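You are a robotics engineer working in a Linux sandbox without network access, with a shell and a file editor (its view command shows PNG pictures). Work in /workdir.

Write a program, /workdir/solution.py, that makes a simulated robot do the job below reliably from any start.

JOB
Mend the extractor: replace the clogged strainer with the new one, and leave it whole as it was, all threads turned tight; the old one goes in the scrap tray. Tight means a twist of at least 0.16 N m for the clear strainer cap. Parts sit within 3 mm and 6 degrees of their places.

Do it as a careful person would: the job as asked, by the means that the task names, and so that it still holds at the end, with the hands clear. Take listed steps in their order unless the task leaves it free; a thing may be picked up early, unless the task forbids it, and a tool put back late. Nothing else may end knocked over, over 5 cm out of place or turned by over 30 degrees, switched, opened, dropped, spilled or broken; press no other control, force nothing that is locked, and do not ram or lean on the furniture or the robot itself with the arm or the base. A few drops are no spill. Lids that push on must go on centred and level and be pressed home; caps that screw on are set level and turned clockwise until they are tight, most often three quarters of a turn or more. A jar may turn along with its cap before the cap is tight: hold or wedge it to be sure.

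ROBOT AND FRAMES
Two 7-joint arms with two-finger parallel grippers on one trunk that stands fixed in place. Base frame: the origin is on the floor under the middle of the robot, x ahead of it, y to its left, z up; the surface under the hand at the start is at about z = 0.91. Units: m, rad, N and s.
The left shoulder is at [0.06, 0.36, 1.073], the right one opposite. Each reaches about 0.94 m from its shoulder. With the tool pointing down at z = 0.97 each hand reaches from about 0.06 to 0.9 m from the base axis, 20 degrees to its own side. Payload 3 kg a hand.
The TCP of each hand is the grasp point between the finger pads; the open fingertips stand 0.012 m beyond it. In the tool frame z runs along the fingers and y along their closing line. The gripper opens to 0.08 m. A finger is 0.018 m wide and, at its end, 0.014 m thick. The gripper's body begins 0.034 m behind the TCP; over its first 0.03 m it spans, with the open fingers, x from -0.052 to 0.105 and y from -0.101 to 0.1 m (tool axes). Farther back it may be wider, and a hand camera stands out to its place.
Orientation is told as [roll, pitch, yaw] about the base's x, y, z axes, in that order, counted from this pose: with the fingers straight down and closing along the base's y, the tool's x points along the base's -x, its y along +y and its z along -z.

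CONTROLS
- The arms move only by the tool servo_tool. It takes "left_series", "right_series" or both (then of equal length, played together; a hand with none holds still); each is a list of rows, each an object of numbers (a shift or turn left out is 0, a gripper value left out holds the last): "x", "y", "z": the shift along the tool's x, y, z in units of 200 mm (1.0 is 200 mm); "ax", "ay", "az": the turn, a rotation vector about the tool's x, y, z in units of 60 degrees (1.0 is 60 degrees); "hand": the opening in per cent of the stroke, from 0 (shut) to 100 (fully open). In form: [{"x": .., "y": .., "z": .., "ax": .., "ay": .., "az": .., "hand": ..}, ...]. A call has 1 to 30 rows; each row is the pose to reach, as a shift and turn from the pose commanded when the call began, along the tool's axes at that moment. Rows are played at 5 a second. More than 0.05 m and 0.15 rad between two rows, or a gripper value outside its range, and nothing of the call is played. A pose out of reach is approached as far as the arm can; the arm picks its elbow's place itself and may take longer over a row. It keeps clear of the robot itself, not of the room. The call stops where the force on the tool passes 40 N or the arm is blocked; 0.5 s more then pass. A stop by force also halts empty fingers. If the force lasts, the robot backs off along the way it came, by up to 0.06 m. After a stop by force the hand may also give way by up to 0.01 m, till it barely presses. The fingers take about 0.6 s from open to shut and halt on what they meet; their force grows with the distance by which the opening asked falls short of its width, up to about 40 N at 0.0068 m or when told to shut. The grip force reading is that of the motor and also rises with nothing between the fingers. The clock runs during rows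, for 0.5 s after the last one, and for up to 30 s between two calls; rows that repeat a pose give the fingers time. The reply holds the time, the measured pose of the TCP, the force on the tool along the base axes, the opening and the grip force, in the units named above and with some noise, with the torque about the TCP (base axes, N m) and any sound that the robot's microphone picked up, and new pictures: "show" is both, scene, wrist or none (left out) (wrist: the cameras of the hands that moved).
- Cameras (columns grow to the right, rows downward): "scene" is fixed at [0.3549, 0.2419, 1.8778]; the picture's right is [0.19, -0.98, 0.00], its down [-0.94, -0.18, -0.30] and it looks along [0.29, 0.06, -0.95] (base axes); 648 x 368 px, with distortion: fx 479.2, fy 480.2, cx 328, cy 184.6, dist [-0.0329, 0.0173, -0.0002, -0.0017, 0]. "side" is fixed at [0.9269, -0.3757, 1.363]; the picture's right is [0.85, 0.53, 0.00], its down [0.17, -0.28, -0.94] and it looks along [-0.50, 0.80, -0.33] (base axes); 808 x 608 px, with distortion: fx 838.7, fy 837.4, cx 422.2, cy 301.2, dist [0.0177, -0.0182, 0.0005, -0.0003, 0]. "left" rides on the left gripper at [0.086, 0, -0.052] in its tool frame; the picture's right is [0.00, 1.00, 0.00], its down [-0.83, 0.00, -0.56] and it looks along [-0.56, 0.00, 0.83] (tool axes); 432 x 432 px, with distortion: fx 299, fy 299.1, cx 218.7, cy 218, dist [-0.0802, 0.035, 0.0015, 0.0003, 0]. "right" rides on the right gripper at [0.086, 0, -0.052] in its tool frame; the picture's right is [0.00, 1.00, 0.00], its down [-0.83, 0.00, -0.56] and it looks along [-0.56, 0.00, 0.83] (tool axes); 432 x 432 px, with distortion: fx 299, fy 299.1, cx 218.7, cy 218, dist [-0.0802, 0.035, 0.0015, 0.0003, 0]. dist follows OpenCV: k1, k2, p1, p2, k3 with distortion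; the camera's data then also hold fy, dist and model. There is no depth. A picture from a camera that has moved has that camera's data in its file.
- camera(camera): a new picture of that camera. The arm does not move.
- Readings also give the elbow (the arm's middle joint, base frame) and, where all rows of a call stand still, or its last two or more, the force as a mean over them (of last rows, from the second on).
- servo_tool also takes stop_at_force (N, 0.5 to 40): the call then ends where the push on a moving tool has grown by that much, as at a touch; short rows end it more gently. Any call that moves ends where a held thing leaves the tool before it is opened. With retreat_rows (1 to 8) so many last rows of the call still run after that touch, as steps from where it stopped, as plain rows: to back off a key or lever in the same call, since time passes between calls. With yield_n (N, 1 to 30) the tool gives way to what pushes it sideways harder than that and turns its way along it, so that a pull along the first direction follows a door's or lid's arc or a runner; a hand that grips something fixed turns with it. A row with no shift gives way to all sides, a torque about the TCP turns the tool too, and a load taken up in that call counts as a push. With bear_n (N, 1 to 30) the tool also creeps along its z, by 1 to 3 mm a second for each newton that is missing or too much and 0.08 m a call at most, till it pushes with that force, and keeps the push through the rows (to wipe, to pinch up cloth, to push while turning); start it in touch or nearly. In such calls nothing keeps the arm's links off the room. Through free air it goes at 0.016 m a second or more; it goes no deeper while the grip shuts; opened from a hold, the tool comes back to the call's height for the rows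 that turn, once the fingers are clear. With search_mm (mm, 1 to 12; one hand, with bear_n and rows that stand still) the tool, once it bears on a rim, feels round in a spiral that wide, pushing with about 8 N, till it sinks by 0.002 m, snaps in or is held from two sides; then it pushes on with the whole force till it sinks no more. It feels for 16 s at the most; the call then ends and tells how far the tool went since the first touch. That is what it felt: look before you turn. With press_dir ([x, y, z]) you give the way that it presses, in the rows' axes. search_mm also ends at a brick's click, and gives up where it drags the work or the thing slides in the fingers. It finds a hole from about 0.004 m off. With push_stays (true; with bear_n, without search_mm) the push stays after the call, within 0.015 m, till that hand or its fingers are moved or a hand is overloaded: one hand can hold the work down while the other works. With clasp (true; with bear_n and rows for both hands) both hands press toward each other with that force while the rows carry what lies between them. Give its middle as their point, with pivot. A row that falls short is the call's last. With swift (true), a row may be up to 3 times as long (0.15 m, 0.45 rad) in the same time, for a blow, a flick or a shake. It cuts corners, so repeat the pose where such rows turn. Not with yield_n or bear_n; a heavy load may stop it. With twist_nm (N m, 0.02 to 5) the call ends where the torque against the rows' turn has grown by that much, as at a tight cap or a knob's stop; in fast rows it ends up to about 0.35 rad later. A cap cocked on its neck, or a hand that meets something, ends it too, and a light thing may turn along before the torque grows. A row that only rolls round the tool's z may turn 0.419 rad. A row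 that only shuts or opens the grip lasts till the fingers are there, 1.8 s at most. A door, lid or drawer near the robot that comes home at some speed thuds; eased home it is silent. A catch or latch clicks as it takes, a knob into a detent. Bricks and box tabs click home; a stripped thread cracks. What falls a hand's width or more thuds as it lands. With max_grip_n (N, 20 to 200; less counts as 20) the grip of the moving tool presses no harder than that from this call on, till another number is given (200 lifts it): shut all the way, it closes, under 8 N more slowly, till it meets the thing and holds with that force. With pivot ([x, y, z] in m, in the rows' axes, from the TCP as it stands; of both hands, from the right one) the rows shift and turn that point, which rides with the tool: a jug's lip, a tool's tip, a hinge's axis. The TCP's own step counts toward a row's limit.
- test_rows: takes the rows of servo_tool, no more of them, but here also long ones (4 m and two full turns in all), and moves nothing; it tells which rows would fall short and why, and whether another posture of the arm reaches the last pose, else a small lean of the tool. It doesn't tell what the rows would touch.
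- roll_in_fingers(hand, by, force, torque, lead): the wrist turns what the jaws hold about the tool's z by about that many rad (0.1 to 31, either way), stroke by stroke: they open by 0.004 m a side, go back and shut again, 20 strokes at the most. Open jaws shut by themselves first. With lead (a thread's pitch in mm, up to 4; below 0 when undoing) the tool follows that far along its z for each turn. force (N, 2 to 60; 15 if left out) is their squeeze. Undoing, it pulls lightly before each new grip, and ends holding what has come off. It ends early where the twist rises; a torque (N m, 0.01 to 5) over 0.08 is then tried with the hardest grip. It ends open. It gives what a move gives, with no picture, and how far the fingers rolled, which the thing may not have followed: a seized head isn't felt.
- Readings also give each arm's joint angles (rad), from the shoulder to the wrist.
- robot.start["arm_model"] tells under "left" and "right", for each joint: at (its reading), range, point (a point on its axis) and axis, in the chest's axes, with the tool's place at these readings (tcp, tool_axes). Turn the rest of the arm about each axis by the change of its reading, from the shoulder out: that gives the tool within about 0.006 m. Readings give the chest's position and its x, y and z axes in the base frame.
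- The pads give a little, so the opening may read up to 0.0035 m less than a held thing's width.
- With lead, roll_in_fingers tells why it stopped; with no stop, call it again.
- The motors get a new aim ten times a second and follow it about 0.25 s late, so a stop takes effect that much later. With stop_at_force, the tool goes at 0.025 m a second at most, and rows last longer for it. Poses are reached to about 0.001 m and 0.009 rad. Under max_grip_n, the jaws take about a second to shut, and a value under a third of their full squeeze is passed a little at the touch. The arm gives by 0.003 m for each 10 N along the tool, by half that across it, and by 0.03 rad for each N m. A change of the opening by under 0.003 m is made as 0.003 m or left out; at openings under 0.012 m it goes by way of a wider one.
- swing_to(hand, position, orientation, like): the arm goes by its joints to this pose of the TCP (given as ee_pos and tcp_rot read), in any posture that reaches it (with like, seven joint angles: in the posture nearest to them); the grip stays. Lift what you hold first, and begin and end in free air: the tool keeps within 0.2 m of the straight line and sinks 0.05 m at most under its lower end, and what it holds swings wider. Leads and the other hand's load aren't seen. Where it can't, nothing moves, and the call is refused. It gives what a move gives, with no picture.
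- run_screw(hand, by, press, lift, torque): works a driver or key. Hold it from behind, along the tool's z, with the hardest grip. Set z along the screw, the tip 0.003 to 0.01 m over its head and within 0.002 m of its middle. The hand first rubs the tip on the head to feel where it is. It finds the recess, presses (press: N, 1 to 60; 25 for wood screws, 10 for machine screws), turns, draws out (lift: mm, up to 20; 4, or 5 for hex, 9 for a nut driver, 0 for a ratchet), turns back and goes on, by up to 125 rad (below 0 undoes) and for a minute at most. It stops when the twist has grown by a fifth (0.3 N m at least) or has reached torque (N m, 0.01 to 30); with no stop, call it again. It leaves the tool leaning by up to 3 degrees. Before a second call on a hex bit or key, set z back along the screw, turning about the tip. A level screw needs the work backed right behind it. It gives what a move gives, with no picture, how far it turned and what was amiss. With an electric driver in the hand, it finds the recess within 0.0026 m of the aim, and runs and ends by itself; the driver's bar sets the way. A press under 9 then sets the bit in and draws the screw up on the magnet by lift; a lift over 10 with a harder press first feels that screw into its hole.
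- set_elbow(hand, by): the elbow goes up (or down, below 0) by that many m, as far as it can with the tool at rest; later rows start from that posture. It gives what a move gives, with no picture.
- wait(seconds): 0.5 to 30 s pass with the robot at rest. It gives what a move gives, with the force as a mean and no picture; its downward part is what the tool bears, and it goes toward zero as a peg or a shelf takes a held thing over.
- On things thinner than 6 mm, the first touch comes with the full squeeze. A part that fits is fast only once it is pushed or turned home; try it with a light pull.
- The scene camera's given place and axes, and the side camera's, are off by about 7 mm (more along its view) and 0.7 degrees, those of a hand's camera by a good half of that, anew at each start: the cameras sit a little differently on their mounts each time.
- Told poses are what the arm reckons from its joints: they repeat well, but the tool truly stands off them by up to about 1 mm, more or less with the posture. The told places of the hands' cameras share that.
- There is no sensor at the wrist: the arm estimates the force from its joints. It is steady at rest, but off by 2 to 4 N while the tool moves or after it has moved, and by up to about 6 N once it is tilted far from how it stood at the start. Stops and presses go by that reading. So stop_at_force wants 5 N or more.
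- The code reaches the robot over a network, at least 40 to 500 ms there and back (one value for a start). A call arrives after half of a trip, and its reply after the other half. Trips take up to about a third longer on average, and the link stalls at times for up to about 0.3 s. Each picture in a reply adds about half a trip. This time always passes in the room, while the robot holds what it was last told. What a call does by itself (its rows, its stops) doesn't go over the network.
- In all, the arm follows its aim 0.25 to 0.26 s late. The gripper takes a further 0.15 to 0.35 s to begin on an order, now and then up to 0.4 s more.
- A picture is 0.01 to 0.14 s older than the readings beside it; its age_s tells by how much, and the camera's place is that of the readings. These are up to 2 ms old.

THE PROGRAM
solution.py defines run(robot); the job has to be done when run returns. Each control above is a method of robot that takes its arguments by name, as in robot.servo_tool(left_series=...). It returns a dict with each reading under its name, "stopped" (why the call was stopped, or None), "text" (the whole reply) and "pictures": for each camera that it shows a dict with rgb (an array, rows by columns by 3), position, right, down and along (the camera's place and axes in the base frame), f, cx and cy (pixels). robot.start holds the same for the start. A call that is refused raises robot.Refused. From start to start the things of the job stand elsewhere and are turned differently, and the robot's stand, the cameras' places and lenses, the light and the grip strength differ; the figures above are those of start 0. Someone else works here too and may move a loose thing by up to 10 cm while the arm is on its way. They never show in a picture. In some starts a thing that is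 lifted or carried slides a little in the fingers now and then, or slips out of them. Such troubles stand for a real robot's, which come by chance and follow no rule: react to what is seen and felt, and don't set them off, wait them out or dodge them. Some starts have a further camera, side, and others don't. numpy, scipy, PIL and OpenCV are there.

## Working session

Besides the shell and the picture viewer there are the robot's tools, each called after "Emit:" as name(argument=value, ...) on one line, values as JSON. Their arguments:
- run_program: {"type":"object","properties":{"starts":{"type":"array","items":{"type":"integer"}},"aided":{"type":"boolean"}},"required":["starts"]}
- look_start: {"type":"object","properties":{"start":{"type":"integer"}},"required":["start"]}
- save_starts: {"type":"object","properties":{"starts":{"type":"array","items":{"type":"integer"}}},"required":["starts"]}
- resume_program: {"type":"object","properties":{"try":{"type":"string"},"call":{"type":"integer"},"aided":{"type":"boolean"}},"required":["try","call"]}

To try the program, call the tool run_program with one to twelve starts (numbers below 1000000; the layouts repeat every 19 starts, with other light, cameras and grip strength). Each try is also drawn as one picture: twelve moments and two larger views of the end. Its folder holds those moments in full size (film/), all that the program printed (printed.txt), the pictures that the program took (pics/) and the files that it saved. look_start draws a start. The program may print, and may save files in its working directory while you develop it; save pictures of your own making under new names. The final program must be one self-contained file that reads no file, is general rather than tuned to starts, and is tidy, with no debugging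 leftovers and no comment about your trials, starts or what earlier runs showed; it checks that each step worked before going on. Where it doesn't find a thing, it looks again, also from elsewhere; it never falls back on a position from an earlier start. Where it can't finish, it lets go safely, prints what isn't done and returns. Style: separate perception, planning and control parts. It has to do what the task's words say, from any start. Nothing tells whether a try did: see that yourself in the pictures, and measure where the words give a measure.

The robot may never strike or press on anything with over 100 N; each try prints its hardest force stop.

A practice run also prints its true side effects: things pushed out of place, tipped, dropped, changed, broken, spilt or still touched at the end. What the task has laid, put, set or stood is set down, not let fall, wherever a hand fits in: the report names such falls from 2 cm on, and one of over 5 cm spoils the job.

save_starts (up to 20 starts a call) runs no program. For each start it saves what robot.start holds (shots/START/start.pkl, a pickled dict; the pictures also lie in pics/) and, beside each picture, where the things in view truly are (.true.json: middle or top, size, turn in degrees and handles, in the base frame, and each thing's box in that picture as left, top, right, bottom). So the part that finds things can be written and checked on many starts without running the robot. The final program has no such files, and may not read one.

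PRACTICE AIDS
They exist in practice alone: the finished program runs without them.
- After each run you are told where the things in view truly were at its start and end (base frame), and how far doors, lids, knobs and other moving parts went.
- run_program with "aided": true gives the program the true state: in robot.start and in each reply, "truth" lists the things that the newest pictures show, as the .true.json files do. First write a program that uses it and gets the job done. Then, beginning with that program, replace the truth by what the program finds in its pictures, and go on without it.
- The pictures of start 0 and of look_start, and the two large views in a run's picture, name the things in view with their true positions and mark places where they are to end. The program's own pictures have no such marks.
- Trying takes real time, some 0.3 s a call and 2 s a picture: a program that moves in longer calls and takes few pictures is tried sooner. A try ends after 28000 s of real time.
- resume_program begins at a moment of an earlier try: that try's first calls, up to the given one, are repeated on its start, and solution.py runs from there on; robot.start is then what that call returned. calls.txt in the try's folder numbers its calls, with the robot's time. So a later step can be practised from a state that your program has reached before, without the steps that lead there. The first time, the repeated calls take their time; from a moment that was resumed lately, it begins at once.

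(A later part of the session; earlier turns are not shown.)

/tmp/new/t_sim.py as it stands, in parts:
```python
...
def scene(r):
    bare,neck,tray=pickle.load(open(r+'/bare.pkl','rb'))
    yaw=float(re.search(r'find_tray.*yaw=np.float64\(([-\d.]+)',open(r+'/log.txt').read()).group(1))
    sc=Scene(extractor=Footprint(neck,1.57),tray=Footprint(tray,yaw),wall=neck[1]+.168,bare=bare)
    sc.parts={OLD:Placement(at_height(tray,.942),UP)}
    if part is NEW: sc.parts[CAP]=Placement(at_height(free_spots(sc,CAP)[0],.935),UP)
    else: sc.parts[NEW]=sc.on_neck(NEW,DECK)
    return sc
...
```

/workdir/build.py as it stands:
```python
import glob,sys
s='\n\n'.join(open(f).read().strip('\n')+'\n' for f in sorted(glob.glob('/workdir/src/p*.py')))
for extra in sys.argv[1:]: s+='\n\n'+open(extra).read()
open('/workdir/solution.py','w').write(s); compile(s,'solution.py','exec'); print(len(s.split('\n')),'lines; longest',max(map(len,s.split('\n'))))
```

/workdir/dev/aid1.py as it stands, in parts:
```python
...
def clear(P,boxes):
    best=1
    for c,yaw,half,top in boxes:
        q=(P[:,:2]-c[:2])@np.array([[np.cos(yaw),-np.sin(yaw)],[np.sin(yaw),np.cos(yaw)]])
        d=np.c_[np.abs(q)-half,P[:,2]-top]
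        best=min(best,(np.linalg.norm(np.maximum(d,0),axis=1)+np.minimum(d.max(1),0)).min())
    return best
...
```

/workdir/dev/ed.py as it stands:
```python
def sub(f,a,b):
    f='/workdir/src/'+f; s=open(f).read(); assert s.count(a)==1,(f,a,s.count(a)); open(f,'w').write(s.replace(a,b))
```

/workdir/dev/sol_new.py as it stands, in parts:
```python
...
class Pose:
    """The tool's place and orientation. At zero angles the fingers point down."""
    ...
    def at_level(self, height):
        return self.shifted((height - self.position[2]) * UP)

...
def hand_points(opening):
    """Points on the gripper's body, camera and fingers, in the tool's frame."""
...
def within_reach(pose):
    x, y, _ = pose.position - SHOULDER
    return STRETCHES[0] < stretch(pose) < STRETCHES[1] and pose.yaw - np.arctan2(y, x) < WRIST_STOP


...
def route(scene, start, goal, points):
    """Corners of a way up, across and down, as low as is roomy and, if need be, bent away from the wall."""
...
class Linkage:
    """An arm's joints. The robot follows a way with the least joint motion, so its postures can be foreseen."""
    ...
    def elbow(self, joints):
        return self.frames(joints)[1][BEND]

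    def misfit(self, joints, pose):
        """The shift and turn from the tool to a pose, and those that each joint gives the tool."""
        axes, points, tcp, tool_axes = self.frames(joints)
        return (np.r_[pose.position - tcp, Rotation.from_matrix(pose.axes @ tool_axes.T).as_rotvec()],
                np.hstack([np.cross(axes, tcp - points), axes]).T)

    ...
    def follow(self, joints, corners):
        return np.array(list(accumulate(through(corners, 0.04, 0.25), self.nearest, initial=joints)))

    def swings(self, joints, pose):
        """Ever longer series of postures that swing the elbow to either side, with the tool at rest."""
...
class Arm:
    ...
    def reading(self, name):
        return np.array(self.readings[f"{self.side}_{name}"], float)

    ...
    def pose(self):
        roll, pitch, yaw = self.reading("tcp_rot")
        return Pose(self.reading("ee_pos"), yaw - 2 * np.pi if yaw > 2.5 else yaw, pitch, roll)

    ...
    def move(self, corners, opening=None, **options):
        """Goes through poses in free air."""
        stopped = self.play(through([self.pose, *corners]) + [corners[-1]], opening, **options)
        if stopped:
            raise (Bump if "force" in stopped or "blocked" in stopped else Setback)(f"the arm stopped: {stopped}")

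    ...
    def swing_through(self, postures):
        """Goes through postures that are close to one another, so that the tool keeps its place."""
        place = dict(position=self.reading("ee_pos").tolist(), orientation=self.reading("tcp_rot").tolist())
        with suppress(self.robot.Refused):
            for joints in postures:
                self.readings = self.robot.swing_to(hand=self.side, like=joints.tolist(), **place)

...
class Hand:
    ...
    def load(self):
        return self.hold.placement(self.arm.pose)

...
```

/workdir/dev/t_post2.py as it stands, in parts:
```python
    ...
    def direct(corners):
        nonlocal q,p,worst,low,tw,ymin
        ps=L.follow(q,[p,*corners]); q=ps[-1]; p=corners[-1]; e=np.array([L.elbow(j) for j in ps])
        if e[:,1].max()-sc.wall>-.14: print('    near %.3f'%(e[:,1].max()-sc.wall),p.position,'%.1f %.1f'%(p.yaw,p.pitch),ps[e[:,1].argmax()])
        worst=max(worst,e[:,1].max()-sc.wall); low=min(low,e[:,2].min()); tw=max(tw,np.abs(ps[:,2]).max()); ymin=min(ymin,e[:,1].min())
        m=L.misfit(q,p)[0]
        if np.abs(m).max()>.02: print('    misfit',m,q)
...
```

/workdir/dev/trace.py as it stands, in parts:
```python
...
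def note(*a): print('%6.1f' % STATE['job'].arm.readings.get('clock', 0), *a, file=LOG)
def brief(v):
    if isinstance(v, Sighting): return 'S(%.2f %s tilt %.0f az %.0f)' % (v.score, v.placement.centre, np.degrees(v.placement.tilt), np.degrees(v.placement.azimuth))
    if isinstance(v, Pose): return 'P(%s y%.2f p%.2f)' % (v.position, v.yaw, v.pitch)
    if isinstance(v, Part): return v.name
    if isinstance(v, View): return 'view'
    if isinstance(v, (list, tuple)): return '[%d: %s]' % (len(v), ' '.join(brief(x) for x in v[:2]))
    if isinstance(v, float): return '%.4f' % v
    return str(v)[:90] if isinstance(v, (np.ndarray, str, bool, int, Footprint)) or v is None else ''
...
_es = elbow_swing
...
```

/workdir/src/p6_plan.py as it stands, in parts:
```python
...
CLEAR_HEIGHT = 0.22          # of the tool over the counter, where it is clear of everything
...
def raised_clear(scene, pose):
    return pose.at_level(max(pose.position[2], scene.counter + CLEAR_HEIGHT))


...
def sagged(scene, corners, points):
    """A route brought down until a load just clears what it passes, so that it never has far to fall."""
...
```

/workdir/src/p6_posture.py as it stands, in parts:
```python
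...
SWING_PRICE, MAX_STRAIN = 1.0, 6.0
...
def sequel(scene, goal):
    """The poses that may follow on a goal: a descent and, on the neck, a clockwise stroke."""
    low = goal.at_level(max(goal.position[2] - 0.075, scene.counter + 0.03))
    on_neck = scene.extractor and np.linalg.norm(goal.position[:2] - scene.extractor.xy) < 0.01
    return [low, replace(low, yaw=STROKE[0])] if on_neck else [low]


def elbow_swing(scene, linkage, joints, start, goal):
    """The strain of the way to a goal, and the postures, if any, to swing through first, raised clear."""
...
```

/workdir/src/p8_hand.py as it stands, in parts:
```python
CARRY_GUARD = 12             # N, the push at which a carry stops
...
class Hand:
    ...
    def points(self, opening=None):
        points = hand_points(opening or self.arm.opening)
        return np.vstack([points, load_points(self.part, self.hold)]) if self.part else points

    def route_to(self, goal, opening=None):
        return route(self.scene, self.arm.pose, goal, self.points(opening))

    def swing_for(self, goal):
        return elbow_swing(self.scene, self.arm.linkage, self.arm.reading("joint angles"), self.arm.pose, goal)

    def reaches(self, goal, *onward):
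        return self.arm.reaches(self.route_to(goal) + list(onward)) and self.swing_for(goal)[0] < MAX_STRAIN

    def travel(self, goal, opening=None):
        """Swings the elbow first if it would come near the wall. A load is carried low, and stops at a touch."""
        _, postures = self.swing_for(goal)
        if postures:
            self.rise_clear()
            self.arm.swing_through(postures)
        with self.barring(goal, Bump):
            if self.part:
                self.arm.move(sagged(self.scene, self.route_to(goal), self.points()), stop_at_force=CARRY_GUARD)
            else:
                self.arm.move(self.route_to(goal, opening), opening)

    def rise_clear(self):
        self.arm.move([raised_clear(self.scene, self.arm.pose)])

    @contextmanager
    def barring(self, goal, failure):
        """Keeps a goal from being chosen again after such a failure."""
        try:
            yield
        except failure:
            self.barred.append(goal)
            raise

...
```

```bash
cd /workdir && cat src/p6_plan.py
```

```text
# ---------------------------------------------------------------------------------------------------------
# Planning
# ---------------------------------------------------------------------------------------------------------

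SHOULDER = np.array([0.06, 0.36, 1.073])
WRIST_LENGTH = 0.21          # from the TCP back to the wrist
STRETCHES = (0.175, 0.695)   # the least and the most from shoulder to wrist
EASY_STRETCH = 0.40          # from which on the arm moves freely
WRIST_STOP = 1.55            # the yaw from the arm's bearing that keeps the last joint off its end
CAMERA_PLACE = np.array([0.086, 0.0, -0.052])
CAMERA_LOOK = np.array([-0.56, 0.0, 0.83])
YAWS = np.arange(-3.4, 2.01, 0.1)
EASY_YAW = 0.2
STROKE = (-1.2, 1.5)         # the yaws between which the cap is turned
PITCHES = span(1.2, 0.1)
MAX_PITCH = 1.25
FULL_OPENING = 0.08
FINGER_WIDTH = 0.018
OPENING_PLAY = (0.024, 0.01)       # by how much the fingers are wider than what they go round
APPROACH = 0.034             # the last stretch of a descent, which is made by touch
TRAVEL_HEIGHT = 0.06         # of the fingers over the counter
CARRY_HEIGHT = 0.02          # of a load over the counter
CLEAR_HEIGHT = 0.22          # of the tool over the counter, where it is clear of everything
SLIDE = 0.012                # how far a load may have slid out of the fingers unseen
ROOMY, TIGHT = 0.022, 0.002  # clearances
CALIBRATION_POSES = (        # from the counter under the neck
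    Pose(np.array([0.0, 0.0, 0.22]), -1.3), Pose(np.array([-0.01, -0.01, 0.19]), -0.6),
    Pose(np.array([-0.03, -0.05, 0.25]), 0.0, -0.15, 0.3), Pose(np.array([0.02, 0.0, 0.21]), 0.0, 0.35),
    Pose(np.array([0.0, -0.01, 0.24]), 0.9), Pose(np.array([0.0, 0.0, 0.22]), 1.84),
    Pose(np.array([0.0, 0.0, 0.175]), 1.3))
OVERVIEWS = ((-0.06, -0.13, 0.0, 0.2), (0.02, -0.22, 0.0, 0.1), (-0.09, 0.03, 1.2, 0.2), (0.17, 0.0, 0.8, -0.1),
             (-0.03, -0.42, -0.6, 0.1), (0.2, -0.25, 0.0, -0.1))          # aim from the neck, yaw, pitch
SCOUTING_POSES = (Pose(np.array([0.40, 0.33, 1.25]), 0.2, 0.1), Pose(np.array([0.28, 0.33, 1.27]), 0.3, 0.35),
                  Pose(np.array([0.50, 0.25, 1.22]), 0.6), Pose(np.array([0.40, 0.10, 1.25])))
RIGHT_HAND_ASIDE = Pose(np.array([0.38, -0.25, 1.25]))


def opening_for(part):
    return part.width + OPENING_PLAY[0]


def hand_points(opening):
    """Points on the gripper's body, camera and fingers, in the tool's frame."""
    palm = lattice(span(0.033, 0.0165), span(0.102, 0.0146), [-0.034, -0.1])
    camera = lattice(np.linspace(-0.054, 0.107, 12), span(0.025, 0.025), [-0.036, -0.08])
    finger = np.vstack([lattice(FINGER_WIDTH * span(0.5, 0.5), [0, 0.007, 0.014], [0.012, -0.008]),
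                        lattice([-0.011, 0.011], [0.008, 0.028], [-0.025])]) + [0, opening / 2, 0]
    return np.vstack([palm, camera, finger, finger * [1, -1, 1]])


def load_points(part, hold):
    """Points round both ends of a held part, in the tool's frame, with room for it to slide."""
    axis, across = np.array([[np.sin(hold.lean), 0, -np.cos(hold.lean)], [np.cos(hold.lean), 0, np.sin(hold.lean)]])
    angles, ends = lattice(np.arange(8) * np.pi / 4, [-0.5, 0.5]).T[..., None]
    rim = np.cos(angles) * across + np.sin(angles) * [0, 1, 0]
    points = [hold.x, 0, hold.z] + ends * part.height * axis + part.radius * rim
    return np.vstack([points, points + [0, 0, SLIDE]])


def wrist_place(pose):
    """The wrist's joint stands behind the tool and off its axis, toward the shoulder."""
    along = pose.axes[:, 2]
    behind = pose.position - WRIST_LENGTH * along
    inward = unit((SHOULDER - behind) * [1, 1, 0])
    return behind + 0.088 * unit(inward - (inward @ along) * (along - UP) / (1 - along[2]))


def stretch(pose):
    return np.linalg.norm(wrist_place(pose) - SHOULDER)


def wrist_sweep(pose):
    """The y up to which the forearm's end may swing: with the tool pointing outward, the wrist can turn over."""
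    along = pose.axes[:, 2]
    behind = pose.position - WRIST_LENGTH * along
    outward = along @ unit((behind - SHOULDER) * [1, 1, 0])
    return behind[1] + 0.18 * np.hypot(along[0], along[2]) if outward > 0.3 else -np.inf


def within_reach(pose):
    x, y, _ = pose.position - SHOULDER
    return STRETCHES[0] < stretch(pose) < STRETCHES[1] and pose.yaw - np.arctan2(y, x) < WRIST_STOP


def obstacles(scene, without):
    """Boxes as footprint, half sizes and top."""
    def box(frame, middle, half, height):
        return Footprint(frame.to_base(middle), frame.yaw), np.array(half), scene.counter + height

    if scene.extractor:
        yield box(scene.extractor, [BODY_MIDDLE, 0], BODY_HALF, DECK)
        yield box(scene.extractor, [TANK_MIDDLE, 0], TANK_HALF, TANK_TOP)
        yield box(scene.extractor, [0, 0], [0.022, 0.022], NECK_TOP)
    if scene.tray:
        yield box(scene.tray, [0, 0], TRAY_HALF, TRAY_FLOOR)
        for side in (1, -1):
            yield box(scene.tray, [side * (TRAY_HALF[0] - 0.003), 0], [0.003, TRAY_HALF[1]], TRAY_RIM)
            yield box(scene.tray, [0, side * (TRAY_HALF[1] - 0.003)], [TRAY_HALF[0], 0.003], TRAY_RIM)
    for part, placement in scene.parts.items():
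        if part not in without:
            half = [part.rest_height(placement.tilt + np.pi / 2), part.radius]
            yield (Footprint(placement.centre[:2], placement.azimuth), np.array(half),
                   placement.centre[2] + part.rest_height(placement.tilt))


def gaps(scene, points, without=(), vertical=2.0):
    """How far points keep from everything, with a lost part standing on any of it. Heights are known best,
    so they count `vertical` times."""
    points = points - max([part.height for part in scene.lost], default=0.0) * UP
    nearest = np.minimum(vertical * (points[..., 2] - scene.counter), scene.wall - points[..., 1])
    for footprint, half, top in obstacles(scene, without):
        beyond = np.concatenate([np.abs(footprint.to_local(points[..., :2])) - half,
                                 vertical * (points[..., 2:] - top)], -1)
        nearest = np.minimum(nearest, np.linalg.norm(np.maximum(beyond, 0), axis=-1) + np.minimum(beyond.max(-1), 0))
    return nearest


def clearances(scene, poses, points, without=()):
    """For each pose, how far the tool's points and the wrist keep from everything."""
    tool = gaps(scene, np.array([pose.to_base(points) for pose in poses]), without).min(1)
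    wrist = gaps(scene, np.array([wrist_place(pose) for pose in poses]), without, 1.0) - 0.065
    return np.min([tool, wrist, [scene.wall - wrist_sweep(pose) for pose in poses]], axis=0)


def ranked(scene, poses, costs, points, without=()):
    """The clear poses within reach that differ from one another, the cheapest and roomiest first."""
    usable = [i for i, pose in enumerate(poses) if within_reach(pose) and within_reach(pose.shifted(0.08 * UP))]
    if not usable:
        return []
    room = clearances(scene, [poses[i] for i in usable], points, without)
    chosen = []
    for k in np.argsort(np.array(costs)[usable] + 2 * np.maximum(0.008 - room, 0) - np.minimum(room, ROOMY)):
        pose = poses[usable[k]]
        if room[k] > TIGHT and all(pose.turn_from(other) > 0.29 for other in chosen):
            chosen.append(pose)
    return chosen


def between(start, goal, step, turn):
    """Even steps from one pose to another, without the first."""
    angle = np.linalg.norm([goal.yaw - start.yaw, goal.pitch - start.pitch, goal.roll - start.roll])
    count = int(max(1, np.ceil(np.linalg.norm(goal.position - start.position) / step), np.ceil(angle / turn)))
    return [start.toward(goal, (i + 1) / count) for i in range(count)]


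def through(corners, step=0.03, turn=0.11):
    return [pose for start, goal in zip(corners, corners[1:]) for pose in between(start, goal, step, turn)]


def orbit(pose, xy, angle, turn):
    """Poses that follow the cap's thread about a vertical axis; a positive angle undoes it."""
    count = int(np.ceil(abs(angle) / turn))
    return [replace(pose, yaw=pose.yaw + done, position=at_height(Footprint(xy, done).to_base(pose.position[:2] - xy),
                                                                  pose.position[2] + THREAD_LEAD * done))
            for done in angle * np.arange(1, count + 1) / count]


def level_for(scene, pose, points, height):
    """The tool's level at which the lowest of its points is that high over the counter."""
    return scene.counter + height - (points @ pose.axes[2]).min()


def raised_clear(scene, pose):
    return pose.at_level(max(pose.position[2], scene.counter + CLEAR_HEIGHT))


def route(scene, start, goal, points):
    """Corners of a way up, across and down, as low as is roomy and, if need be, bent away from the wall."""
    def raised(pose, rise):
        return pose.at_level(max(pose.position[2], level_for(scene, pose, points, TRAVEL_HEIGHT + rise)))

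    best, best_room = None, -np.inf
    for rise, dodge in sorted(lattice(np.arange(0, 0.22, 0.01), [0, 0.05, 0.11]).tolist(), key=sum):
        across = [raised(start, rise), raised(goal, rise)]
        if dodge:
            across[1:1] = [pose.shifted([0, -dodge, 0]) for pose in across]
        room = clearances(scene, across[:1] + through(across, 0.012, 0.15), points).min()
        if room > best_room + 0.001:
            best, best_room = across, room
        if room >= ROOMY:
            break
    return [start] + best + [goal]


def sagged(scene, corners, points):
    """A route brought down until a load just clears what it passes, so that it never has far to fall."""
    def lowest(pose):
        levels = np.r_[level_for(scene, pose, points, CARRY_HEIGHT):pose.position[2]:0.01, pose.position[2]]
        cramped = clearances(scene, [pose.at_level(level) for level in levels], points) < ROOMY
        return levels[np.flatnonzero(np.r_[True, cramped[:-1] | cramped[-1]]).max()]

    across = corners[1:2] + through(corners[1:-1], 0.012, 0.11)
    needed = np.r_[corners[0].position[2], ndimage.maximum_filter1d([lowest(pose) for pose in across], 3),
                   corners[-1].position[2]]
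    levels = np.minimum(np.maximum.accumulate(needed), np.maximum.accumulate(needed[::-1])[::-1])
    return [pose.at_level(level) for pose, level in zip(across + corners[-1:], levels[1:])]


def rockings(scene, pose, part):
    """Clear ways that press a clinging part on its support and rock the finger on it, the gentlest first."""
    pressed = pose.shifted(-0.008 * UP)
    rocked = [replace(pressed, pitch=pose.pitch + angle) for angle in (0.2, -0.2, 0.3, -0.3, 0.4, -0.4)]
    room = clearances(scene, rocked, hand_points(opening_for(part)), without=[part])
    return [through([pose, pressed, end, pose], 0.002, 0.04) for end, gap in zip(rocked, room) if gap > TIGHT]


def viewpoint(target, distance, yaw, pitch):
    """The pose from which the hand's camera looks at a target."""
    pose = Pose(np.zeros(3), yaw, pitch)
    return pose.shifted(target - pose.to_base(CAMERA_PLACE + distance * CAMERA_LOOK))


def overview_poses(scene):
    """Clear poses within reach that together show the counter round the extractor."""
    poses = []
    for x, y, yaw, pitch in OVERVIEWS:
        target = at_height(scene.extractor.xy + [x, y], scene.counter)
        options = [viewpoint(target, distance, yaw, pitch) for distance in (0.42, 0.37, 0.32)]
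        poses += [pose for pose, room in zip(options, clearances(scene, options, hand_points(FULL_OPENING)))
                  if room > ROOMY and within_reach(pose)][:1]
    return poses


def viewpoints_round(scene, target):
    """Three clear poses that look at a target from different sides."""
    poses = [viewpoint(target, distance, yaw, pitch)
             for distance, yaw, pitch in lattice([0.2, 0.26, 0.34], np.arange(-2.1, 1.51, 0.3), [0.2, 0, -0.25, -0.5])]
    room = clearances(scene, poses, hand_points(FULL_OPENING))
    poses = [pose for pose, gap in zip(poses, room) if gap > ROOMY and within_reach(pose)]
    chosen = []

    def merit(pose):
        eye = pose.to_base(CAMERA_PLACE) - target
        apart = min([angle_between(unit(eye), unit(other.to_base(CAMERA_PLACE) - target)) for other in chosen] + [0.8])
        effort = 0.3 * abs(pose.pitch) + 0.02 * abs(pose.yaw - EASY_YAW) + 2 * max(EASY_STRETCH - stretch(pose), 0)
        return apart - 2 * np.linalg.norm(eye) - effort

    while poses and len(chosen) < 3:
        chosen.append(max(poses, key=merit))
    return sorted(chosen, key=lambda pose: pose.yaw)


def stances(part):
    """Tilts in which a part can be set down, each with its cost. A slightly tilted one rocks back upright, and one
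    that leans on its top's rim sinks onto its side."""
    rocking = 0.4 * np.arctan2(part.radius, part.height / 2)
    price = 0.0 if part is OLD else 0.3
    leaning = (rocking, 0.03), (np.pi / 2, price), (2.1, price + 0.15)
    return [(0.0, 0.0), (np.pi, 3 * price)] + [(side * tilt, cost) for tilt, cost in leaning for side in (1, -1)]


def settled(scene, part, placement):
    """How a part comes to rest that is let go like this."""
    if abs(placement.axis[2]) > 0.7:
        axis = np.sign(placement.axis[2]) * UP
        xy = (placement.centre - placement.axis * axis[2] * part.height / 2)[:2]
    else:
        axis, xy = heading(placement.azimuth), placement.centre[:2]
    return Placement(at_height(xy, scene.level(xy) + part.rest_height(np.arccos(axis[2]))), axis)


def set_down_cost(part, hold):
    """The cost of the best stance that this hold allows on a bare counter."""
    costs = [1.0]
    for tilt, cost in stances(part):
        pose = hold.pose_for(part.rest_height(tilt) * UP, 0.0, tilt)
        if abs(pose.pitch) < MAX_PITCH and pose.to_base(hand_points(opening_for(part)))[:, 2].min() > 0.004:
            costs.append(cost + 0.02 * abs(pose.pitch))
    return min(costs)


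def yaws_along(azimuth):
    return [yaw for yaw in azimuth + np.pi * np.arange(-3, 3) if YAWS[0] <= yaw <= YAWS[-1]]


def grasps(scene, part):
    """Sets of poses, each with its opening, that take a part by its wall near its upper end, and allow it to be
    stood up as far as may be."""
    placement = scene.parts[part]
    end = 1 if placement.tilt < 2.2 else -1
    point = placement.centre + end * (part.height / 2 - part.grip_depth) * placement.axis
    if np.sin(placement.tilt) < 0.12:
        families = [YAWS]
    else:
        families = [[yaw] for yaw in yaws_along(placement.azimuth)]
        point = point + 0.004 * np.sin(placement.tilt) * UP
    poses, costs = [], []
    for yaws in families:
        for pitch in PITCHES:
            cost = set_down_cost(part, Hold.of(placement, Pose(point, yaws[0], pitch))) + 0.03 * abs(pitch)
            poses += [Pose(point, yaw, pitch) for yaw in yaws]
            costs += [cost + 0.002 * abs(yaw - EASY_YAW) for yaw in yaws]
    for opening in part.width + np.array(OPENING_PLAY):
        yield ranked(scene, poses, costs, hand_points(opening), without=[part]), opening


def makeshift_grasps(scene, part):
    """Sets of poses, each with its opening, that take a lying part anywhere along its wall or by its ends."""
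    placement = scene.parts[part]
    by_wall = part.width, 0.0, placement.centre + 0.004 * UP + span(0.016, 0.008)[:, None] * placement.axis
    by_ends = part.height, np.pi / 2, [placement.centre + (part.radius - 0.008) * UP]
    for skew, (width, turn, points) in product((0.0, 0.3, -0.3, 0.55, -0.55), (by_wall, by_ends)):
        opening = (width + FINGER_WIDTH * np.sin(abs(skew))) / np.cos(skew) + OPENING_PLAY[1]
        yaws = yaws_along(placement.azimuth + turn + skew)
        poses = [Pose(point, yaw, pitch) for point, yaw, pitch in product(points, yaws, PITCHES)]
        costs = [0.03 * abs(pose.pitch) + 0.5 * np.linalg.norm(pose.position - placement.centre) for pose in poses]
        if opening < FULL_OPENING:
            yield ranked(scene, poses, costs, hand_points(opening), without=[part]), opening


def onward_cost(scene, part, placement):
    """The cost of standing a part up that has been laid down like this. Ways of lying that were tried cost more."""
    ways, _ = next(grasps(replace(scene, parts={**scene.parts, part: placement}), part))
    tried = sum(placement.axis @ axis > 0.85 for axis in scene.taken)
    return min((set_down_cost(part, Hold.of(placement, way)) for way in ways), default=2.0) + 0.1 * tried


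def clear_poses(scene, part, grasp):
    """Poses that leave a lying part, taken in this makeshift pose, where it can be taken properly."""
    now, poses, costs = scene.parts[part], [], []
    for (rank, xy), turn in product(enumerate(free_spots(scene, part)), span(1.6, 0.8)):
        then = Placement(at_height(xy, scene.counter + part.radius), heading(now.azimuth + turn))
        if YAWS[0] <= grasp.yaw + turn <= YAWS[-1]:
            poses.append(replace(grasp.shifted(then.centre - now.centre), yaw=grasp.yaw + turn))
            costs.append(onward_cost(scene, part, then) + 0.003 * (rank + abs(turn)))
    return ranked(scene, poses, costs, hand_points(FULL_OPENING), without=[part])


def set_down_poses(scene, part, hold, spots):
    """Poses that leave a held part at rest on one of the spots; lying, it is turned so that it can be stood up."""
    poses, costs = [], []
    for (rank, xy), (tilt, cost) in product(enumerate(spots), stances(part)):
        centre = at_height(xy, scene.level(xy) + part.rest_height(tilt))
        stopgap = part is not OLD and abs(np.cos(tilt)) < 0.7
        for yaw in YAWS[::4] if stopgap else YAWS:
            pose = hold.pose_for(centre, yaw, tilt)
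            if abs(pose.pitch) < MAX_PITCH:
                onward = onward_cost(scene, part, settled(scene, part, hold.placement(pose))) if stopgap else 0.0
                poses.append(pose)
                costs.append(cost + onward + 0.003 * rank + 0.03 * abs(pose.pitch) + 0.002 * abs(yaw - EASY_YAW))
    return ranked(scene, poses, costs, hand_points(opening_for(part)))


def free_spots(scene, part):
    """Bare places near the extractor where a part can be put aside, the best first."""
    xy, bare = scene.bare
    room = np.minimum(bare, gaps(scene, at_height(xy, scene.counter + 0.02), vertical=10.0))
    for other in scene.parts.values():
        room = np.minimum(room, np.linalg.norm(xy - other.centre[:2], axis=1) - 0.03)
    room = np.where(scene.in_tray(xy), 0, room)
    costs = (np.linalg.norm(xy - scene.extractor.xy, axis=1) - 6 * np.minimum(room, 0.07)
             + 3 * np.maximum(np.linalg.norm(xy - SHOULDER[:2], axis=1) - 0.68, 0))
    left, spots = [i for i in np.argsort(costs) if room[i] > part.radius + 0.012], []
    while len(left) and len(spots) < 8:
        spots.append(xy[left[0]])
        left = np.array(left)[np.linalg.norm(xy[left] - spots[-1], axis=1) > 0.05]
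    return spots
```

```bash
cd /workdir && cat dev/trace.py; cat dev/t_post.py; cat dev/t_post2.py; ls runs | tail -20
```

```text
import sys, time, traceback, pickle, functools
np.set_printoptions(precision=4, suppress=True, linewidth=200)
LOG = open('log.txt', 'w', buffering=1)
STATE = {}; ELB = []
def note(*a): print('%6.1f' % STATE['job'].arm.readings.get('clock', 0), *a, file=LOG)
def brief(v):
    if isinstance(v, Sighting): return 'S(%.2f %s tilt %.0f az %.0f)' % (v.score, v.placement.centre, np.degrees(v.placement.tilt), np.degrees(v.placement.azimuth))
    if isinstance(v, Pose): return 'P(%s y%.2f p%.2f)' % (v.position, v.yaw, v.pitch)
    if isinstance(v, Part): return v.name
    if isinstance(v, View): return 'view'
    if isinstance(v, (list, tuple)): return '[%d: %s]' % (len(v), ' '.join(brief(x) for x in v[:2]))
    if isinstance(v, float): return '%.4f' % v
    return str(v)[:90] if isinstance(v, (np.ndarray, str, bool, int, Footprint)) or v is None else ''
def traced(f, name, extra=None):
    @functools.wraps(f)
    def g(*a, **k):
        t = time.time()
        try: r = f(*a, **k)
        except Setback as e:
            note(name, 'SETBACK', e); raise
        note(name, ' '.join(brief(x) for x in a if isinstance(x, Part)), '->', brief(r), extra(a[0]) if extra else '', '(%.0fs)' % (time.time() - t)); return r
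    return g
def hs(h):
    a = h.arm
    return '| %s w %.4f F %s Tz %.2f %s' % (brief(a.pose), a.opening, a.reading('contact_force').round(1), a.reading('ft_torque')[2], 'hold %.4f %.4f %.3f foot %.4f' % (h.hold.x, h.hold.z, h.hold.lean, h.foot_height) if h.part else '')
for n in ('find_extractor', 'set_down_poses', 'find_tray', 'fit_near', 'fit_held', 'fit_freely', 'search_part', 'calibrate_mount', 'turn_extractor', 'free_spots'):
    globals()[n] = traced(globals()[n], n)
for n in ('first_reached', 'grip', 'release', 'check_hold', 'lift', 'lower', 'feel_for_opening', 'cap_is_free', 'start_thread', 'nip_up', 'regrip_cap', 'recover', 'shift', 'let_go_below'):
    setattr(Hand, n, traced(getattr(Hand, n), n, hs))
_play = Arm.play
def play(self, poses, opening=None, **k):
    r = _play(self, poses, opening, **k)
    if self.side == 'left': ELB.append(np.r_[self.reading('elbow')[1] - STATE['job'].scene.wall, self.reading('joint angles')[[0, 2, 6]]])
    heard = [l for l in self.readings['text'].split('\n') if l.startswith('heard') or 'leant' in l]
    if r or heard: note('  stop', r, heard, brief(self.pose), self.reading('contact_force'))
    if len(poses) == 1 and STATE['job'].hand.part is CAP and abs(self.pose.position[2] - 1.035) < .004: print('%.2f' % self.reading('ft_torque')[2], end=' ', file=LOG)
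    return r
Arm.play = play
_swing = Arm.swing_through
def swing(self, postures):
    q, p = self.reading('joint angles'), self.pose
    _swing(self, postures)
    note('  swing', len(postures), q[:3].round(2), '->', self.reading('joint angles')[:3].round(2), 'wanted', postures[-1][:3].round(2), brief(self.pose), 'off %.4f' % np.linalg.norm(p.position - self.pose.position), self.readings['stopped'])
Arm.swing_through = swing
_es = elbow_swing
def elbow_swing(scene, linkage, joints, start, goal):
    r = _es(scene, linkage, joints, start, goal)
    if r[0] > 3: note('  strain %.1f' % r[0], len(r[1]), brief(start), brief(goal))
    return r
def run(robot):
    job = STATE['job'] = Job(robot)
    if 'prepare_test' in globals(): prepare_test(robot, job)
    t = time.time()
    try: job.run()
    except SystemExit: pass
    except Exception:
        traceback.print_exc(file=LOG); print(traceback.format_exc()[-600:])
    note('elbow-wall, j1, j3, j7: min', np.nanmin(np.where(np.isfinite(ELB), ELB, np.nan), 0), 'max', np.max(ELB, 0))
    print('elbow-wall max %.3f' % np.max(ELB, 0)[0], [l for l in job.arm.readings['text'].split('\n') if 'hardest' in l])
    if job.scene.bare: pickle.dump((job.scene.bare, job.scene.extractor.xy, job.scene.tray.xy), open('bare.pkl', 'wb'))
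    note('end', '%.0fs real' % (time.time() - t))
import pickle,sys,time,numpy as np
sys.path.insert(0,'/workdir/dev')
from sol_new import *
np.set_printoptions(precision=2,suppress=True,linewidth=200)
st=pickle.load(open('/workdir/shots/0/start.pkl','rb'))
L=Linkage(st['arm_model']['left'],np.array(st['chest position']),np.array(st['chest axes']))
for run in ('074','075'):
    rec,_=pickle.load(open('/workdir/runs/%s_start12/drift.pkl'%run,'rb')); errs=[]; q=None; n=0
    for r in rec:
        if r is None: q=None; continue
        if q is None or np.abs(r['q0']-last).max()>.02 or n>=(4 if run=='074' else 20): q=r['q0']; n=0
        q=L.follow(q,[Pose(**r['p0']),Pose(**r['rows'][-1])])[-1]; last=r['q1']; n+=1
        errs.append(L.elbow(q)[1]-r['e'][1])
    print(run,'rms %.4f max %.4f'%(np.sqrt(np.mean(np.square(errs))),np.abs(errs).max()))
def flow(neck,tray,new,park,extra=()):
    sc=Scene(); sc.extractor=Footprint(np.array(neck),1.57); sc.wall=neck[1]+.168; sc.tray=Footprint(np.array(tray),0)
    q=np.array(st['left_joint angles']); p=Pose(np.array(st['left_ee_pos'])); worst=-1; T=0
    def direct(g):
        nonlocal q,p,worst
        ps=L.follow(q,[p,g]); q=ps[-1]; p=g; worst=max(worst,max(L.elbow(j)[1] for j in ps)-sc.wall)
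    def go(g,tag):
        nonlocal q,p,T
        t=time.time(); c,sw=elbow_swing(sc,L,q,p,g); T=max(T,time.time()-t)
        if sw:
            direct(raised_clear(sc,p)); print('   swing before',tag,'yaw %.1f->%.1f'%(p.yaw,g.yaw),len(sw),q[:3],'->',sw[-1][:3],'cost %.1f'%c); q=sw[-1]
        elif c>1: print('   no swing before',tag,'cost %.1f'%c)
        direct(g)
    N=at_height(np.array(neck),.91)
    go(viewpoint(N+[0,0,.075],.27,0,.15),'spot')
    for c in CALIBRATION_POSES: go(c.shifted(N),'cal')
    for o in overview_poses(sc)[:2]: go(o,'over')
    def visit(xy,z,yaw,tag): go(Pose(np.array([*xy,z+.075]),yaw),tag); direct(Pose(np.array([*xy,z]),yaw))
    visit(neck,1.03,.2,'cap')
    for _ in range(5): direct(replace(p,yaw=-1.2)); direct(replace(p,yaw=1.5))
    visit(park,.943,.2,'park'); visit(neck,1.03,.2,'old'); visit(tray,.958,.2,'tray'); direct(p.shifted(.055*UP)); visit(new,.955,.2,'new'); visit(neck,1.03,.2,'ins'); visit(park,.943,.2,'cap2'); visit(neck,1.03,1.5,'on')
    for _ in range(5): direct(replace(p,yaw=-1.2)); direct(replace(p,yaw=1.5))
    for k in range(3):
        for v in viewpoints_round(sc,N+[0,0,.11]): go(v,'check')
        visit(neck,1.035,-1.6,'regrasp')
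    print(neck,'worst elbow-wall %.3f'%worst,'cpu max %.2f'%T)
flow((.78,.392),(.772,.262),(.701,.129),(.64,.385))
flow((.68,.442),(.607,.327),(.685,.184),(.55,.45))
flow((.63,.392),(.645,.255),(.482,.391),(.522,.283))
flow((.43,.492),(.311,.337),(.309,.481),(.463,.363))
flow((.48,.392),(.36,.237),(.36,.381),(.5,.263))
import pickle,sys,time,numpy as np
sys.path.insert(0,'/workdir/dev')
from sol_new import *
np.set_printoptions(precision=2,suppress=True,linewidth=200)
st=pickle.load(open('/workdir/shots/0/start.pkl','rb'))
L=Linkage(st['arm_model']['left'],np.array(st['chest position']),np.array(st['chest axes']))
def flow(neck,tray):
    rng=np.random.default_rng(0)
    sc=Scene(); sc.extractor=Footprint(np.array(neck),1.57); sc.wall=neck[1]+.168; sc.tray=Footprint(np.array(tray),0)
    q=np.array(st['left_joint angles']); p=Pose(np.array(st['left_ee_pos'])); worst=-1; T=0; n=sw_n=ref=0; low=2; tw=0; ymin=1
    def direct(corners):
        nonlocal q,p,worst,low,tw,ymin
        ps=L.follow(q,[p,*corners]); q=ps[-1]; p=corners[-1]; e=np.array([L.elbow(j) for j in ps])
        if e[:,1].max()-sc.wall>-.14: print('    near %.3f'%(e[:,1].max()-sc.wall),p.position,'%.1f %.1f'%(p.yaw,p.pitch),ps[e[:,1].argmax()])
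        worst=max(worst,e[:,1].max()-sc.wall); low=min(low,e[:,2].min()); tw=max(tw,np.abs(ps[:,2]).max()); ymin=min(ymin,e[:,1].min())
        m=L.misfit(q,p)[0]
        if np.abs(m).max()>.02: print('    misfit',m,q)
    def go(g):
        nonlocal q,p,T,n,sw_n,ref
        t=time.time(); c,sw=elbow_swing(sc,L,q,p,g); T=max(T,time.time()-t); n+=1
        if c>MAX_STRAIN: ref+=1; print('    refused %.1f'%c,g.position,'%.1f %.1f'%(g.yaw,g.pitch),'st %.2f'%stretch(g)); return False
        if sw: direct([raised_clear(sc,p)]); q=sw[-1]; sw_n+=1
        direct(route(sc,p,g,hand_points(.08))[1:]); return True
    N=at_height(np.array(neck),.91)
    for k in range(25):
        go(overview_poses(sc)[rng.integers(2)])
        xy=np.array(neck)+[rng.uniform(-.17,.2),rng.uniform(-.3,.1)]
        for v in viewpoints_round(sc,at_height(xy,sc.level(xy)+.02)): go(v)
        sc.parts={NEW:Placement(at_height(xy,sc.level(xy)+.013),heading(np.array(rng.uniform(-3.14,3.14))))}
        for g in next(grasps(sc,NEW))[0][:5]:
            if go(g.shifted(.075*UP)): direct([g]); direct([g.shifted(.034*UP)]); break
        sc.parts={}
    print(neck,'worst elbow-wall %.3f'%worst,'cpu max %.2f'%T,'moves',n,'swings',sw_n,'refused',ref,'elbow z min %.2f y min %.2f'%(low,ymin),'twist %.2f'%tw)
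flow((.78,.392),(.772,.262))
flow((.68,.442),(.607,.327))
flow((.63,.392),(.645,.255))
flow((.43,.492),(.311,.337))
flow((.48,.392),(.36,.237))
070_start677
070_start696
071_start667
072_start551
072_start552
072_start553
072_start554
072_start555
072_start556
072_start557
072_start558
072_start559
072_start560
073_start554
074_start12
075_start12
076_start554
076_start573
076_start715
076_start734
```

```bash
cd /workdir && python3 build.py && cp solution.py dev/sol_new.py && cat > dev/t_dev.py <<'E'
import pickle,sys,numpy as np
sys.path.insert(0,'/workdir/dev')
from sol_new import *
np.set_printoptions(precision=4,suppress=True,linewidth=200)
st=pickle.load(open('/workdir/shots/0/start.pkl','rb'))
L=Linkage(st['arm_model']['left'],np.array(st['chest position']),np.array(st['chest axes']))
q0=np.array(st['left_joint angles']); p0=Pose(np.array(st['left_ee_pos']))
for xy in [(.78,.39),(.68,.44),(.6,.3),(.48,.39),(.31,.48),(.31,.33),(.7,.13)]:
  for pitch in (0,.8,-.8):
    g=Pose(np.array([*xy,1.0]),.2,pitch)
    if not within_reach(g): continue
    q=L.follow(q0,[p0,g])[-1]; w=0; a=0; zmin=2
    for ps in L.swings(q,g):
        prev=([q]+ps)[-2]; m=L.misfit((prev+ps[-1])/2,g)[0]
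        if np.abs(L.misfit(ps[-1],g)[0]).max()<.002 and abs(ps[-1][2])<1.2: w=max(w,np.linalg.norm(m[:3])); a=max(a,np.linalg.norm(m[3:])); zmin=min(zmin,L.elbow(ps[-1])[2])
    print(xy,pitch,'dev %.4f ang %.3f elbow z min %.2f'%(w,a,zmin))
E
python3 dev/t_dev.py; grep -hE "  swing|  strain |leant|elbow-wall" runs/076_*/log.txt
```

```text
1939 lines; longest 119
(0.78, 0.39) 0 dev 0.0034 ang 0.008 elbow z min 1.22
(0.78, 0.39) -0.8 dev 0.0041 ang 0.007 elbow z min 1.30
(0.68, 0.44) 0 dev 0.0034 ang 0.008 elbow z min 1.31
(0.68, 0.44) -0.8 dev 0.0008 ang 0.002 elbow z min 1.34
(0.6, 0.3) 0 dev 0.0019 ang 0.004 elbow z min 1.38
(0.6, 0.3) 0.8 dev 0.0028 ang 0.008 elbow z min 1.24
(0.6, 0.3) -0.8 dev 0.0000 ang 0.000 elbow z min 2.00
(0.48, 0.39) 0 dev 0.0022 ang 0.003 elbow z min 1.35
(0.48, 0.39) 0.8 dev 0.0024 ang 0.007 elbow z min 1.34
(0.48, 0.39) -0.8 dev 0.0019 ang 0.006 elbow z min 1.36
(0.31, 0.48) 0 dev 0.0014 ang 0.002 elbow z min 1.14
(0.31, 0.48) 0.8 dev 0.0021 ang 0.005 elbow z min 1.36
(0.31, 0.33) 0 dev 0.0013 ang 0.002 elbow z min 1.07
(0.31, 0.33) 0.8 dev 0.0020 ang 0.005 elbow z min 1.33
(0.7, 0.13) 0 dev 0.0035 ang 0.008 elbow z min 1.28
(0.7, 0.13) -0.8 dev 0.0039 ang 0.007 elbow z min 1.33
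 550.6 elbow-wall, j1, j3, j7: min [-0.2752 -0.216  -0.353  -1.531 ] max [-0.1653  0.325   0.211   1.705 ]
 455.2   swing 2 [-0.01  0.13  0.07] -> [ 0.43  0.14 -0.41] wanted [ 0.46  0.14 -0.44] P([0.661  0.3311 1.1311] y0.50 p0.00) off 0.0003 None
 625.6 elbow-wall, j1, j3, j7: min [-0.2811 -0.122  -0.49   -1.569 ] max [-0.1751  0.387   0.175   1.855 ]
 266.2   swing 4 [-1.34 -1.25  0.58] -> [-0.48 -1.    0.01] wanted [-0.49 -1.    0.02] P([0.3107 0.4798 1.1303] y0.20 p-0.10) off 0.0002 None
 500.2 elbow-wall, j1, j3, j7: min [-0.5806 -1.34   -0.408  -1.475 ] max [-0.2464  0.138   1.084   1.417 ]
 287.2   swing 4 [-1.33 -1.23  0.57] -> [-0.48 -1.    0.01] wanted [-0.48 -1.   -0.  ] P([0.3101 0.4818 1.1302] y0.20 p-0.10) off 0.0007 None
 515.6 elbow-wall, j1, j3, j7: min [-0.5838 -1.33   -0.483  -1.485 ] max [-0.2503  0.229   1.112   1.459 ]
```

```bash
cd /workdir && cp -r src dev/src_076 && python3 - <<'E'
import sys; sys.path.insert(0,'dev')
from ed import sub
sub('p6_posture.py','''def elbow_swing(scene, linkage, joints, start, goal):
    """The strain of the way to a goal, and the postures, if any, to swing through first, raised clear."""
    way = [raised_clear(scene, start), goal, *sequel(scene, goal)]
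    joints = linkage.follow(joints, [start, way[0]])[-1]
''','''def elbow_swing(scene, linkage, joints, corners):
    """The strain of a route, and the postures, if any, to swing through once the tool has risen at its start."""
    joints, way = linkage.follow(joints, corners[:2])[-1], corners[1:] + sequel(scene, corners[-1])
''')
sub('p8_hand.py','''    def swing_for(self, goal):
        return elbow_swing(self.scene, self.arm.linkage, self.arm.reading("joint angles"), self.arm.pose, goal)

    def reaches(self, goal, *onward):
        return self.arm.reaches(self.route_to(goal) + list(onward)) and self.swing_for(goal)[0] < MAX_STRAIN
''','''    def swing_for(self, corners):
        return elbow_swing(self.scene, self.arm.linkage, self.arm.reading("joint angles"), corners)

    def reaches(self, goal, *onward):
        corners = self.route_to(goal)
        return self.arm.reaches(corners + list(onward)) and self.swing_for(corners)[0] < MAX_STRAIN
''')
sub('p8_hand.py','''        _, postures = self.swing_for(goal)
        if postures:
            self.rise_clear()
            self.arm.swing_through(postures)
        with self.barring(goal, Bump):
            if self.part:
                self.arm.move(sagged(self.scene, self.route_to(goal), self.points()), stop_at_force=CARRY_GUARD)
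            else:
                self.arm.move(self.route_to(goal, opening), opening)

    def rise_clear(self):
        self.arm.move([raised_clear(self.scene, self.arm.pose)])
''','''        corners = self.route_to(goal, opening)
        _, postures = self.swing_for(corners)
        if postures:
            self.arm.move(corners[1:2])
            self.arm.swing_through(postures)
            corners[0] = corners[1]
        with self.barring(goal, Bump):
            if self.part:
                self.arm.move(sagged(self.scene, corners, self.points()), stop_at_force=CARRY_GUARD)
            else:
                self.arm.move(corners, opening)

    def rise_clear(self):
        self.arm.move([self.arm.pose.at_level(max(self.arm.pose.position[2], self.scene.counter + CLEAR_HEIGHT))])
''')
sub('p6_plan.py','''def raised_clear(scene, pose):
    return pose.at_level(max(pose.position[2], scene.counter + CLEAR_HEIGHT))


''','')
E
grep -n "raised_clear" src/*.py; cat dev/ed.py; cat dev/x_cases.py dev/x_drop1.py
```

```text
def sub(f,a,b):
    f='/workdir/src/'+f; s=open(f).read(); assert s.count(a)==1,(f,a,s.count(a)); open(f,'w').write(s.replace(a,b))
CASES = [1, 2, 2, 3]
def prepare_test(robot, job):
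    rng = np.random.default_rng(int(robot.start['pictures']['left']['rgb'].astype(np.int64).sum()))
    cases = CASES if 'CASES' in globals() else [0, 1, 2, 3]
    plan = {int(rng.choice(cases)): float(rng.choice([.1, .15, .2, .25, .3, .4, .5, .65]))}
    moved = [None, 'new', 'tray', 'ex0', 'ex1', 'ex2', 'ex3'][rng.integers(7)] if 'MOVED' in globals() else None
    if moved: plan = dict(list(plan.items())[:1])
    print('PLAN', plan, moved)
    stage = {'k': -1}
    def shift():
        a = rng.uniform(0, 6.28); d = rng.uniform(.04, .08) * np.array([np.cos(a), -abs(np.sin(a)) if moved[:2] == 'ex' else np.sin(a)])
        note('FORCED BELIEF', moved, d); return d
    for k, n in enumerate(['take_cap_off', 'discard_old_strainer', 'insert_new_strainer', 'screw_cap_on']):
        def wrap(f, k):
            def g():
                sc = job.scene
                if stage['k'] != k:
                    if moved == 'new' and k == 2: sc.parts[NEW].centre[:2] += shift()
                    if moved == 'tray' and k == 1: sc.tray = Footprint(sc.tray.xy + shift(), sc.tray.yaw)
                    if moved == 'ex%d' % k: sc.move_extractor(Footprint(sc.extractor.xy + shift(), sc.extractor.yaw))
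                stage['k'] = k; return f()
            return g
        setattr(job, n, wrap(getattr(job, n), k))
    travel = job.hand.travel
    def forced(goal, opening=None):
        h = job.hand
        if h.part and stage['k'] in plan:
            share = plan.pop(stage['k'])
            poses = through([h.arm.pose] + sagged(job.scene, h.route_to(goal), h.points()), .005, .045); n = int(round(share * len(poses)))
            if n: h.arm.play(poses[:n])
            rest = poses[n:n + 3] if share else []
            rest = rest + [(rest or [h.arm.pose])[-1]] * 2
            h.arm.play(rest, h.part.width + .007)
            note('FORCED DROP', h.part.name, share, brief(h.arm.pose))
            h.arm.set_fingers(0.0)
            raise Setback('forced drop')
        return travel(goal, opening)
    job.hand.travel = forced
```

```bash
cd /workdir && python3 build.py && cp solution.py dev/sol_new.py && python3 - <<'E'
s=open('dev/t_post.py').read()
s=s.replace("c,sw=elbow_swing(sc,L,q,p,g)","cs=route(sc,p,g,hand_points(.06)); c,sw=elbow_swing(sc,L,q,cs)").replace("direct(raised_clear(sc,p))","direct(cs[1])").replace("        direct(g)\n","        for x in cs[1:]: direct(x)\n")
open('dev/t_post.py','w').write(s)
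s=open('dev/t_post2.py').read()
s=s.replace("c,sw=elbow_swing(sc,L,q,p,g)","cs=route(sc,p,g,hand_points(.08)); c,sw=elbow_swing(sc,L,q,cs)").replace("direct([raised_clear(sc,p)])","direct(cs[1:2])").replace("direct(route(sc,p,g,hand_points(.08))[1:])","direct(cs[1:])")
open('dev/t_post2.py','w').write(s)
s=open('dev/trace.py').read()
s=s.replace("""def elbow_swing(scene, linkage, joints, start, goal):
    r = _es(scene, linkage, joints, start, goal)
    if r[0] > 3: note('  strain %.1f' % r[0], len(r[1]), brief(start), brief(goal))""","""def elbow_swing(scene, linkage, joints, corners):
    r = _es(scene, linkage, joints, corners)
    if r[0] > 3: note('  strain %.1f' % r[0], len(r[1]), brief(corners[0]), brief(corners[-1]))""")
open('dev/trace.py','w').write(s)
E
python3 dev/t_post.py; timeout 500 python3 dev/t_post2.py
```

```text
1937 lines; longest 119
074 rms 0.0026 max 0.0094
075 rms 0.0191 max 0.1071
(0.78, 0.392) worst elbow-wall -0.166 cpu max 0.68
(0.68, 0.442) worst elbow-wall -0.220 cpu max 0.05
(0.63, 0.392) worst elbow-wall -0.184 cpu max 0.48
   swing before tray yaw 0.2->0.2 5 [-0.26 -0.44 -0.08] -> [-1.33 -0.72  0.91] cost 2.3
   swing before cap2 yaw 0.2->0.2 5 [-1.25 -0.67  0.85] -> [-0.17 -0.45 -0.17] cost 1.0
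(0.43, 0.492) worst elbow-wall -0.235 cpu max 0.10
(0.48, 0.392) worst elbow-wall -0.175 cpu max 0.34
(0.78, 0.392) worst elbow-wall -0.167 cpu max 0.72 moves 108 swings 7 refused 0 elbow z min 1.14 y min 0.18 twist 0.93
(0.68, 0.442) worst elbow-wall -0.191 cpu max 0.64 moves 112 swings 4 refused 0 elbow z min 1.22 y min 0.23 twist 0.87
(0.63, 0.392) worst elbow-wall -0.162 cpu max 0.65 moves 115 swings 7 refused 0 elbow z min 1.23 y min 0.21 twist 0.68
    misfit [-0.03  0.02 -0.01 -0.   -0.01 -0.  ] [ 0.08 -0.47  0.58  3.04 -0.07  0.22  0.82]
    misfit [-0.02  0.02 -0.01 -0.   -0.   -0.  ] [ 0.22 -0.63  0.44  3.04 -0.02  0.39  0.75]
(0.43, 0.492) worst elbow-wall -0.170 cpu max 0.66 moves 113 swings 20 refused 0 elbow z min 1.07 y min 0.04 twist 1.26
    misfit [-0.03  0.01 -0.01 -0.   -0.01 -0.  ] [-0.36 -0.49  0.65  3.04  0.04  0.23 -2.38]
    misfit [-0.03  0.01 -0.01 -0.   -0.01 -0.  ] [-0.23 -0.65  0.52  3.04  0.09  0.4  -2.45]
(0.48, 0.392) worst elbow-wall -0.161 cpu max 0.65 moves 115 swings 27 refused 0 elbow z min 1.11 y min 0.07 twist 1.04
```

```bash
cd /workdir && python3 build.py dev/trace.py dev/x_cases.py dev/x_drop1.py
```

```text
2042 lines; longest 242
```

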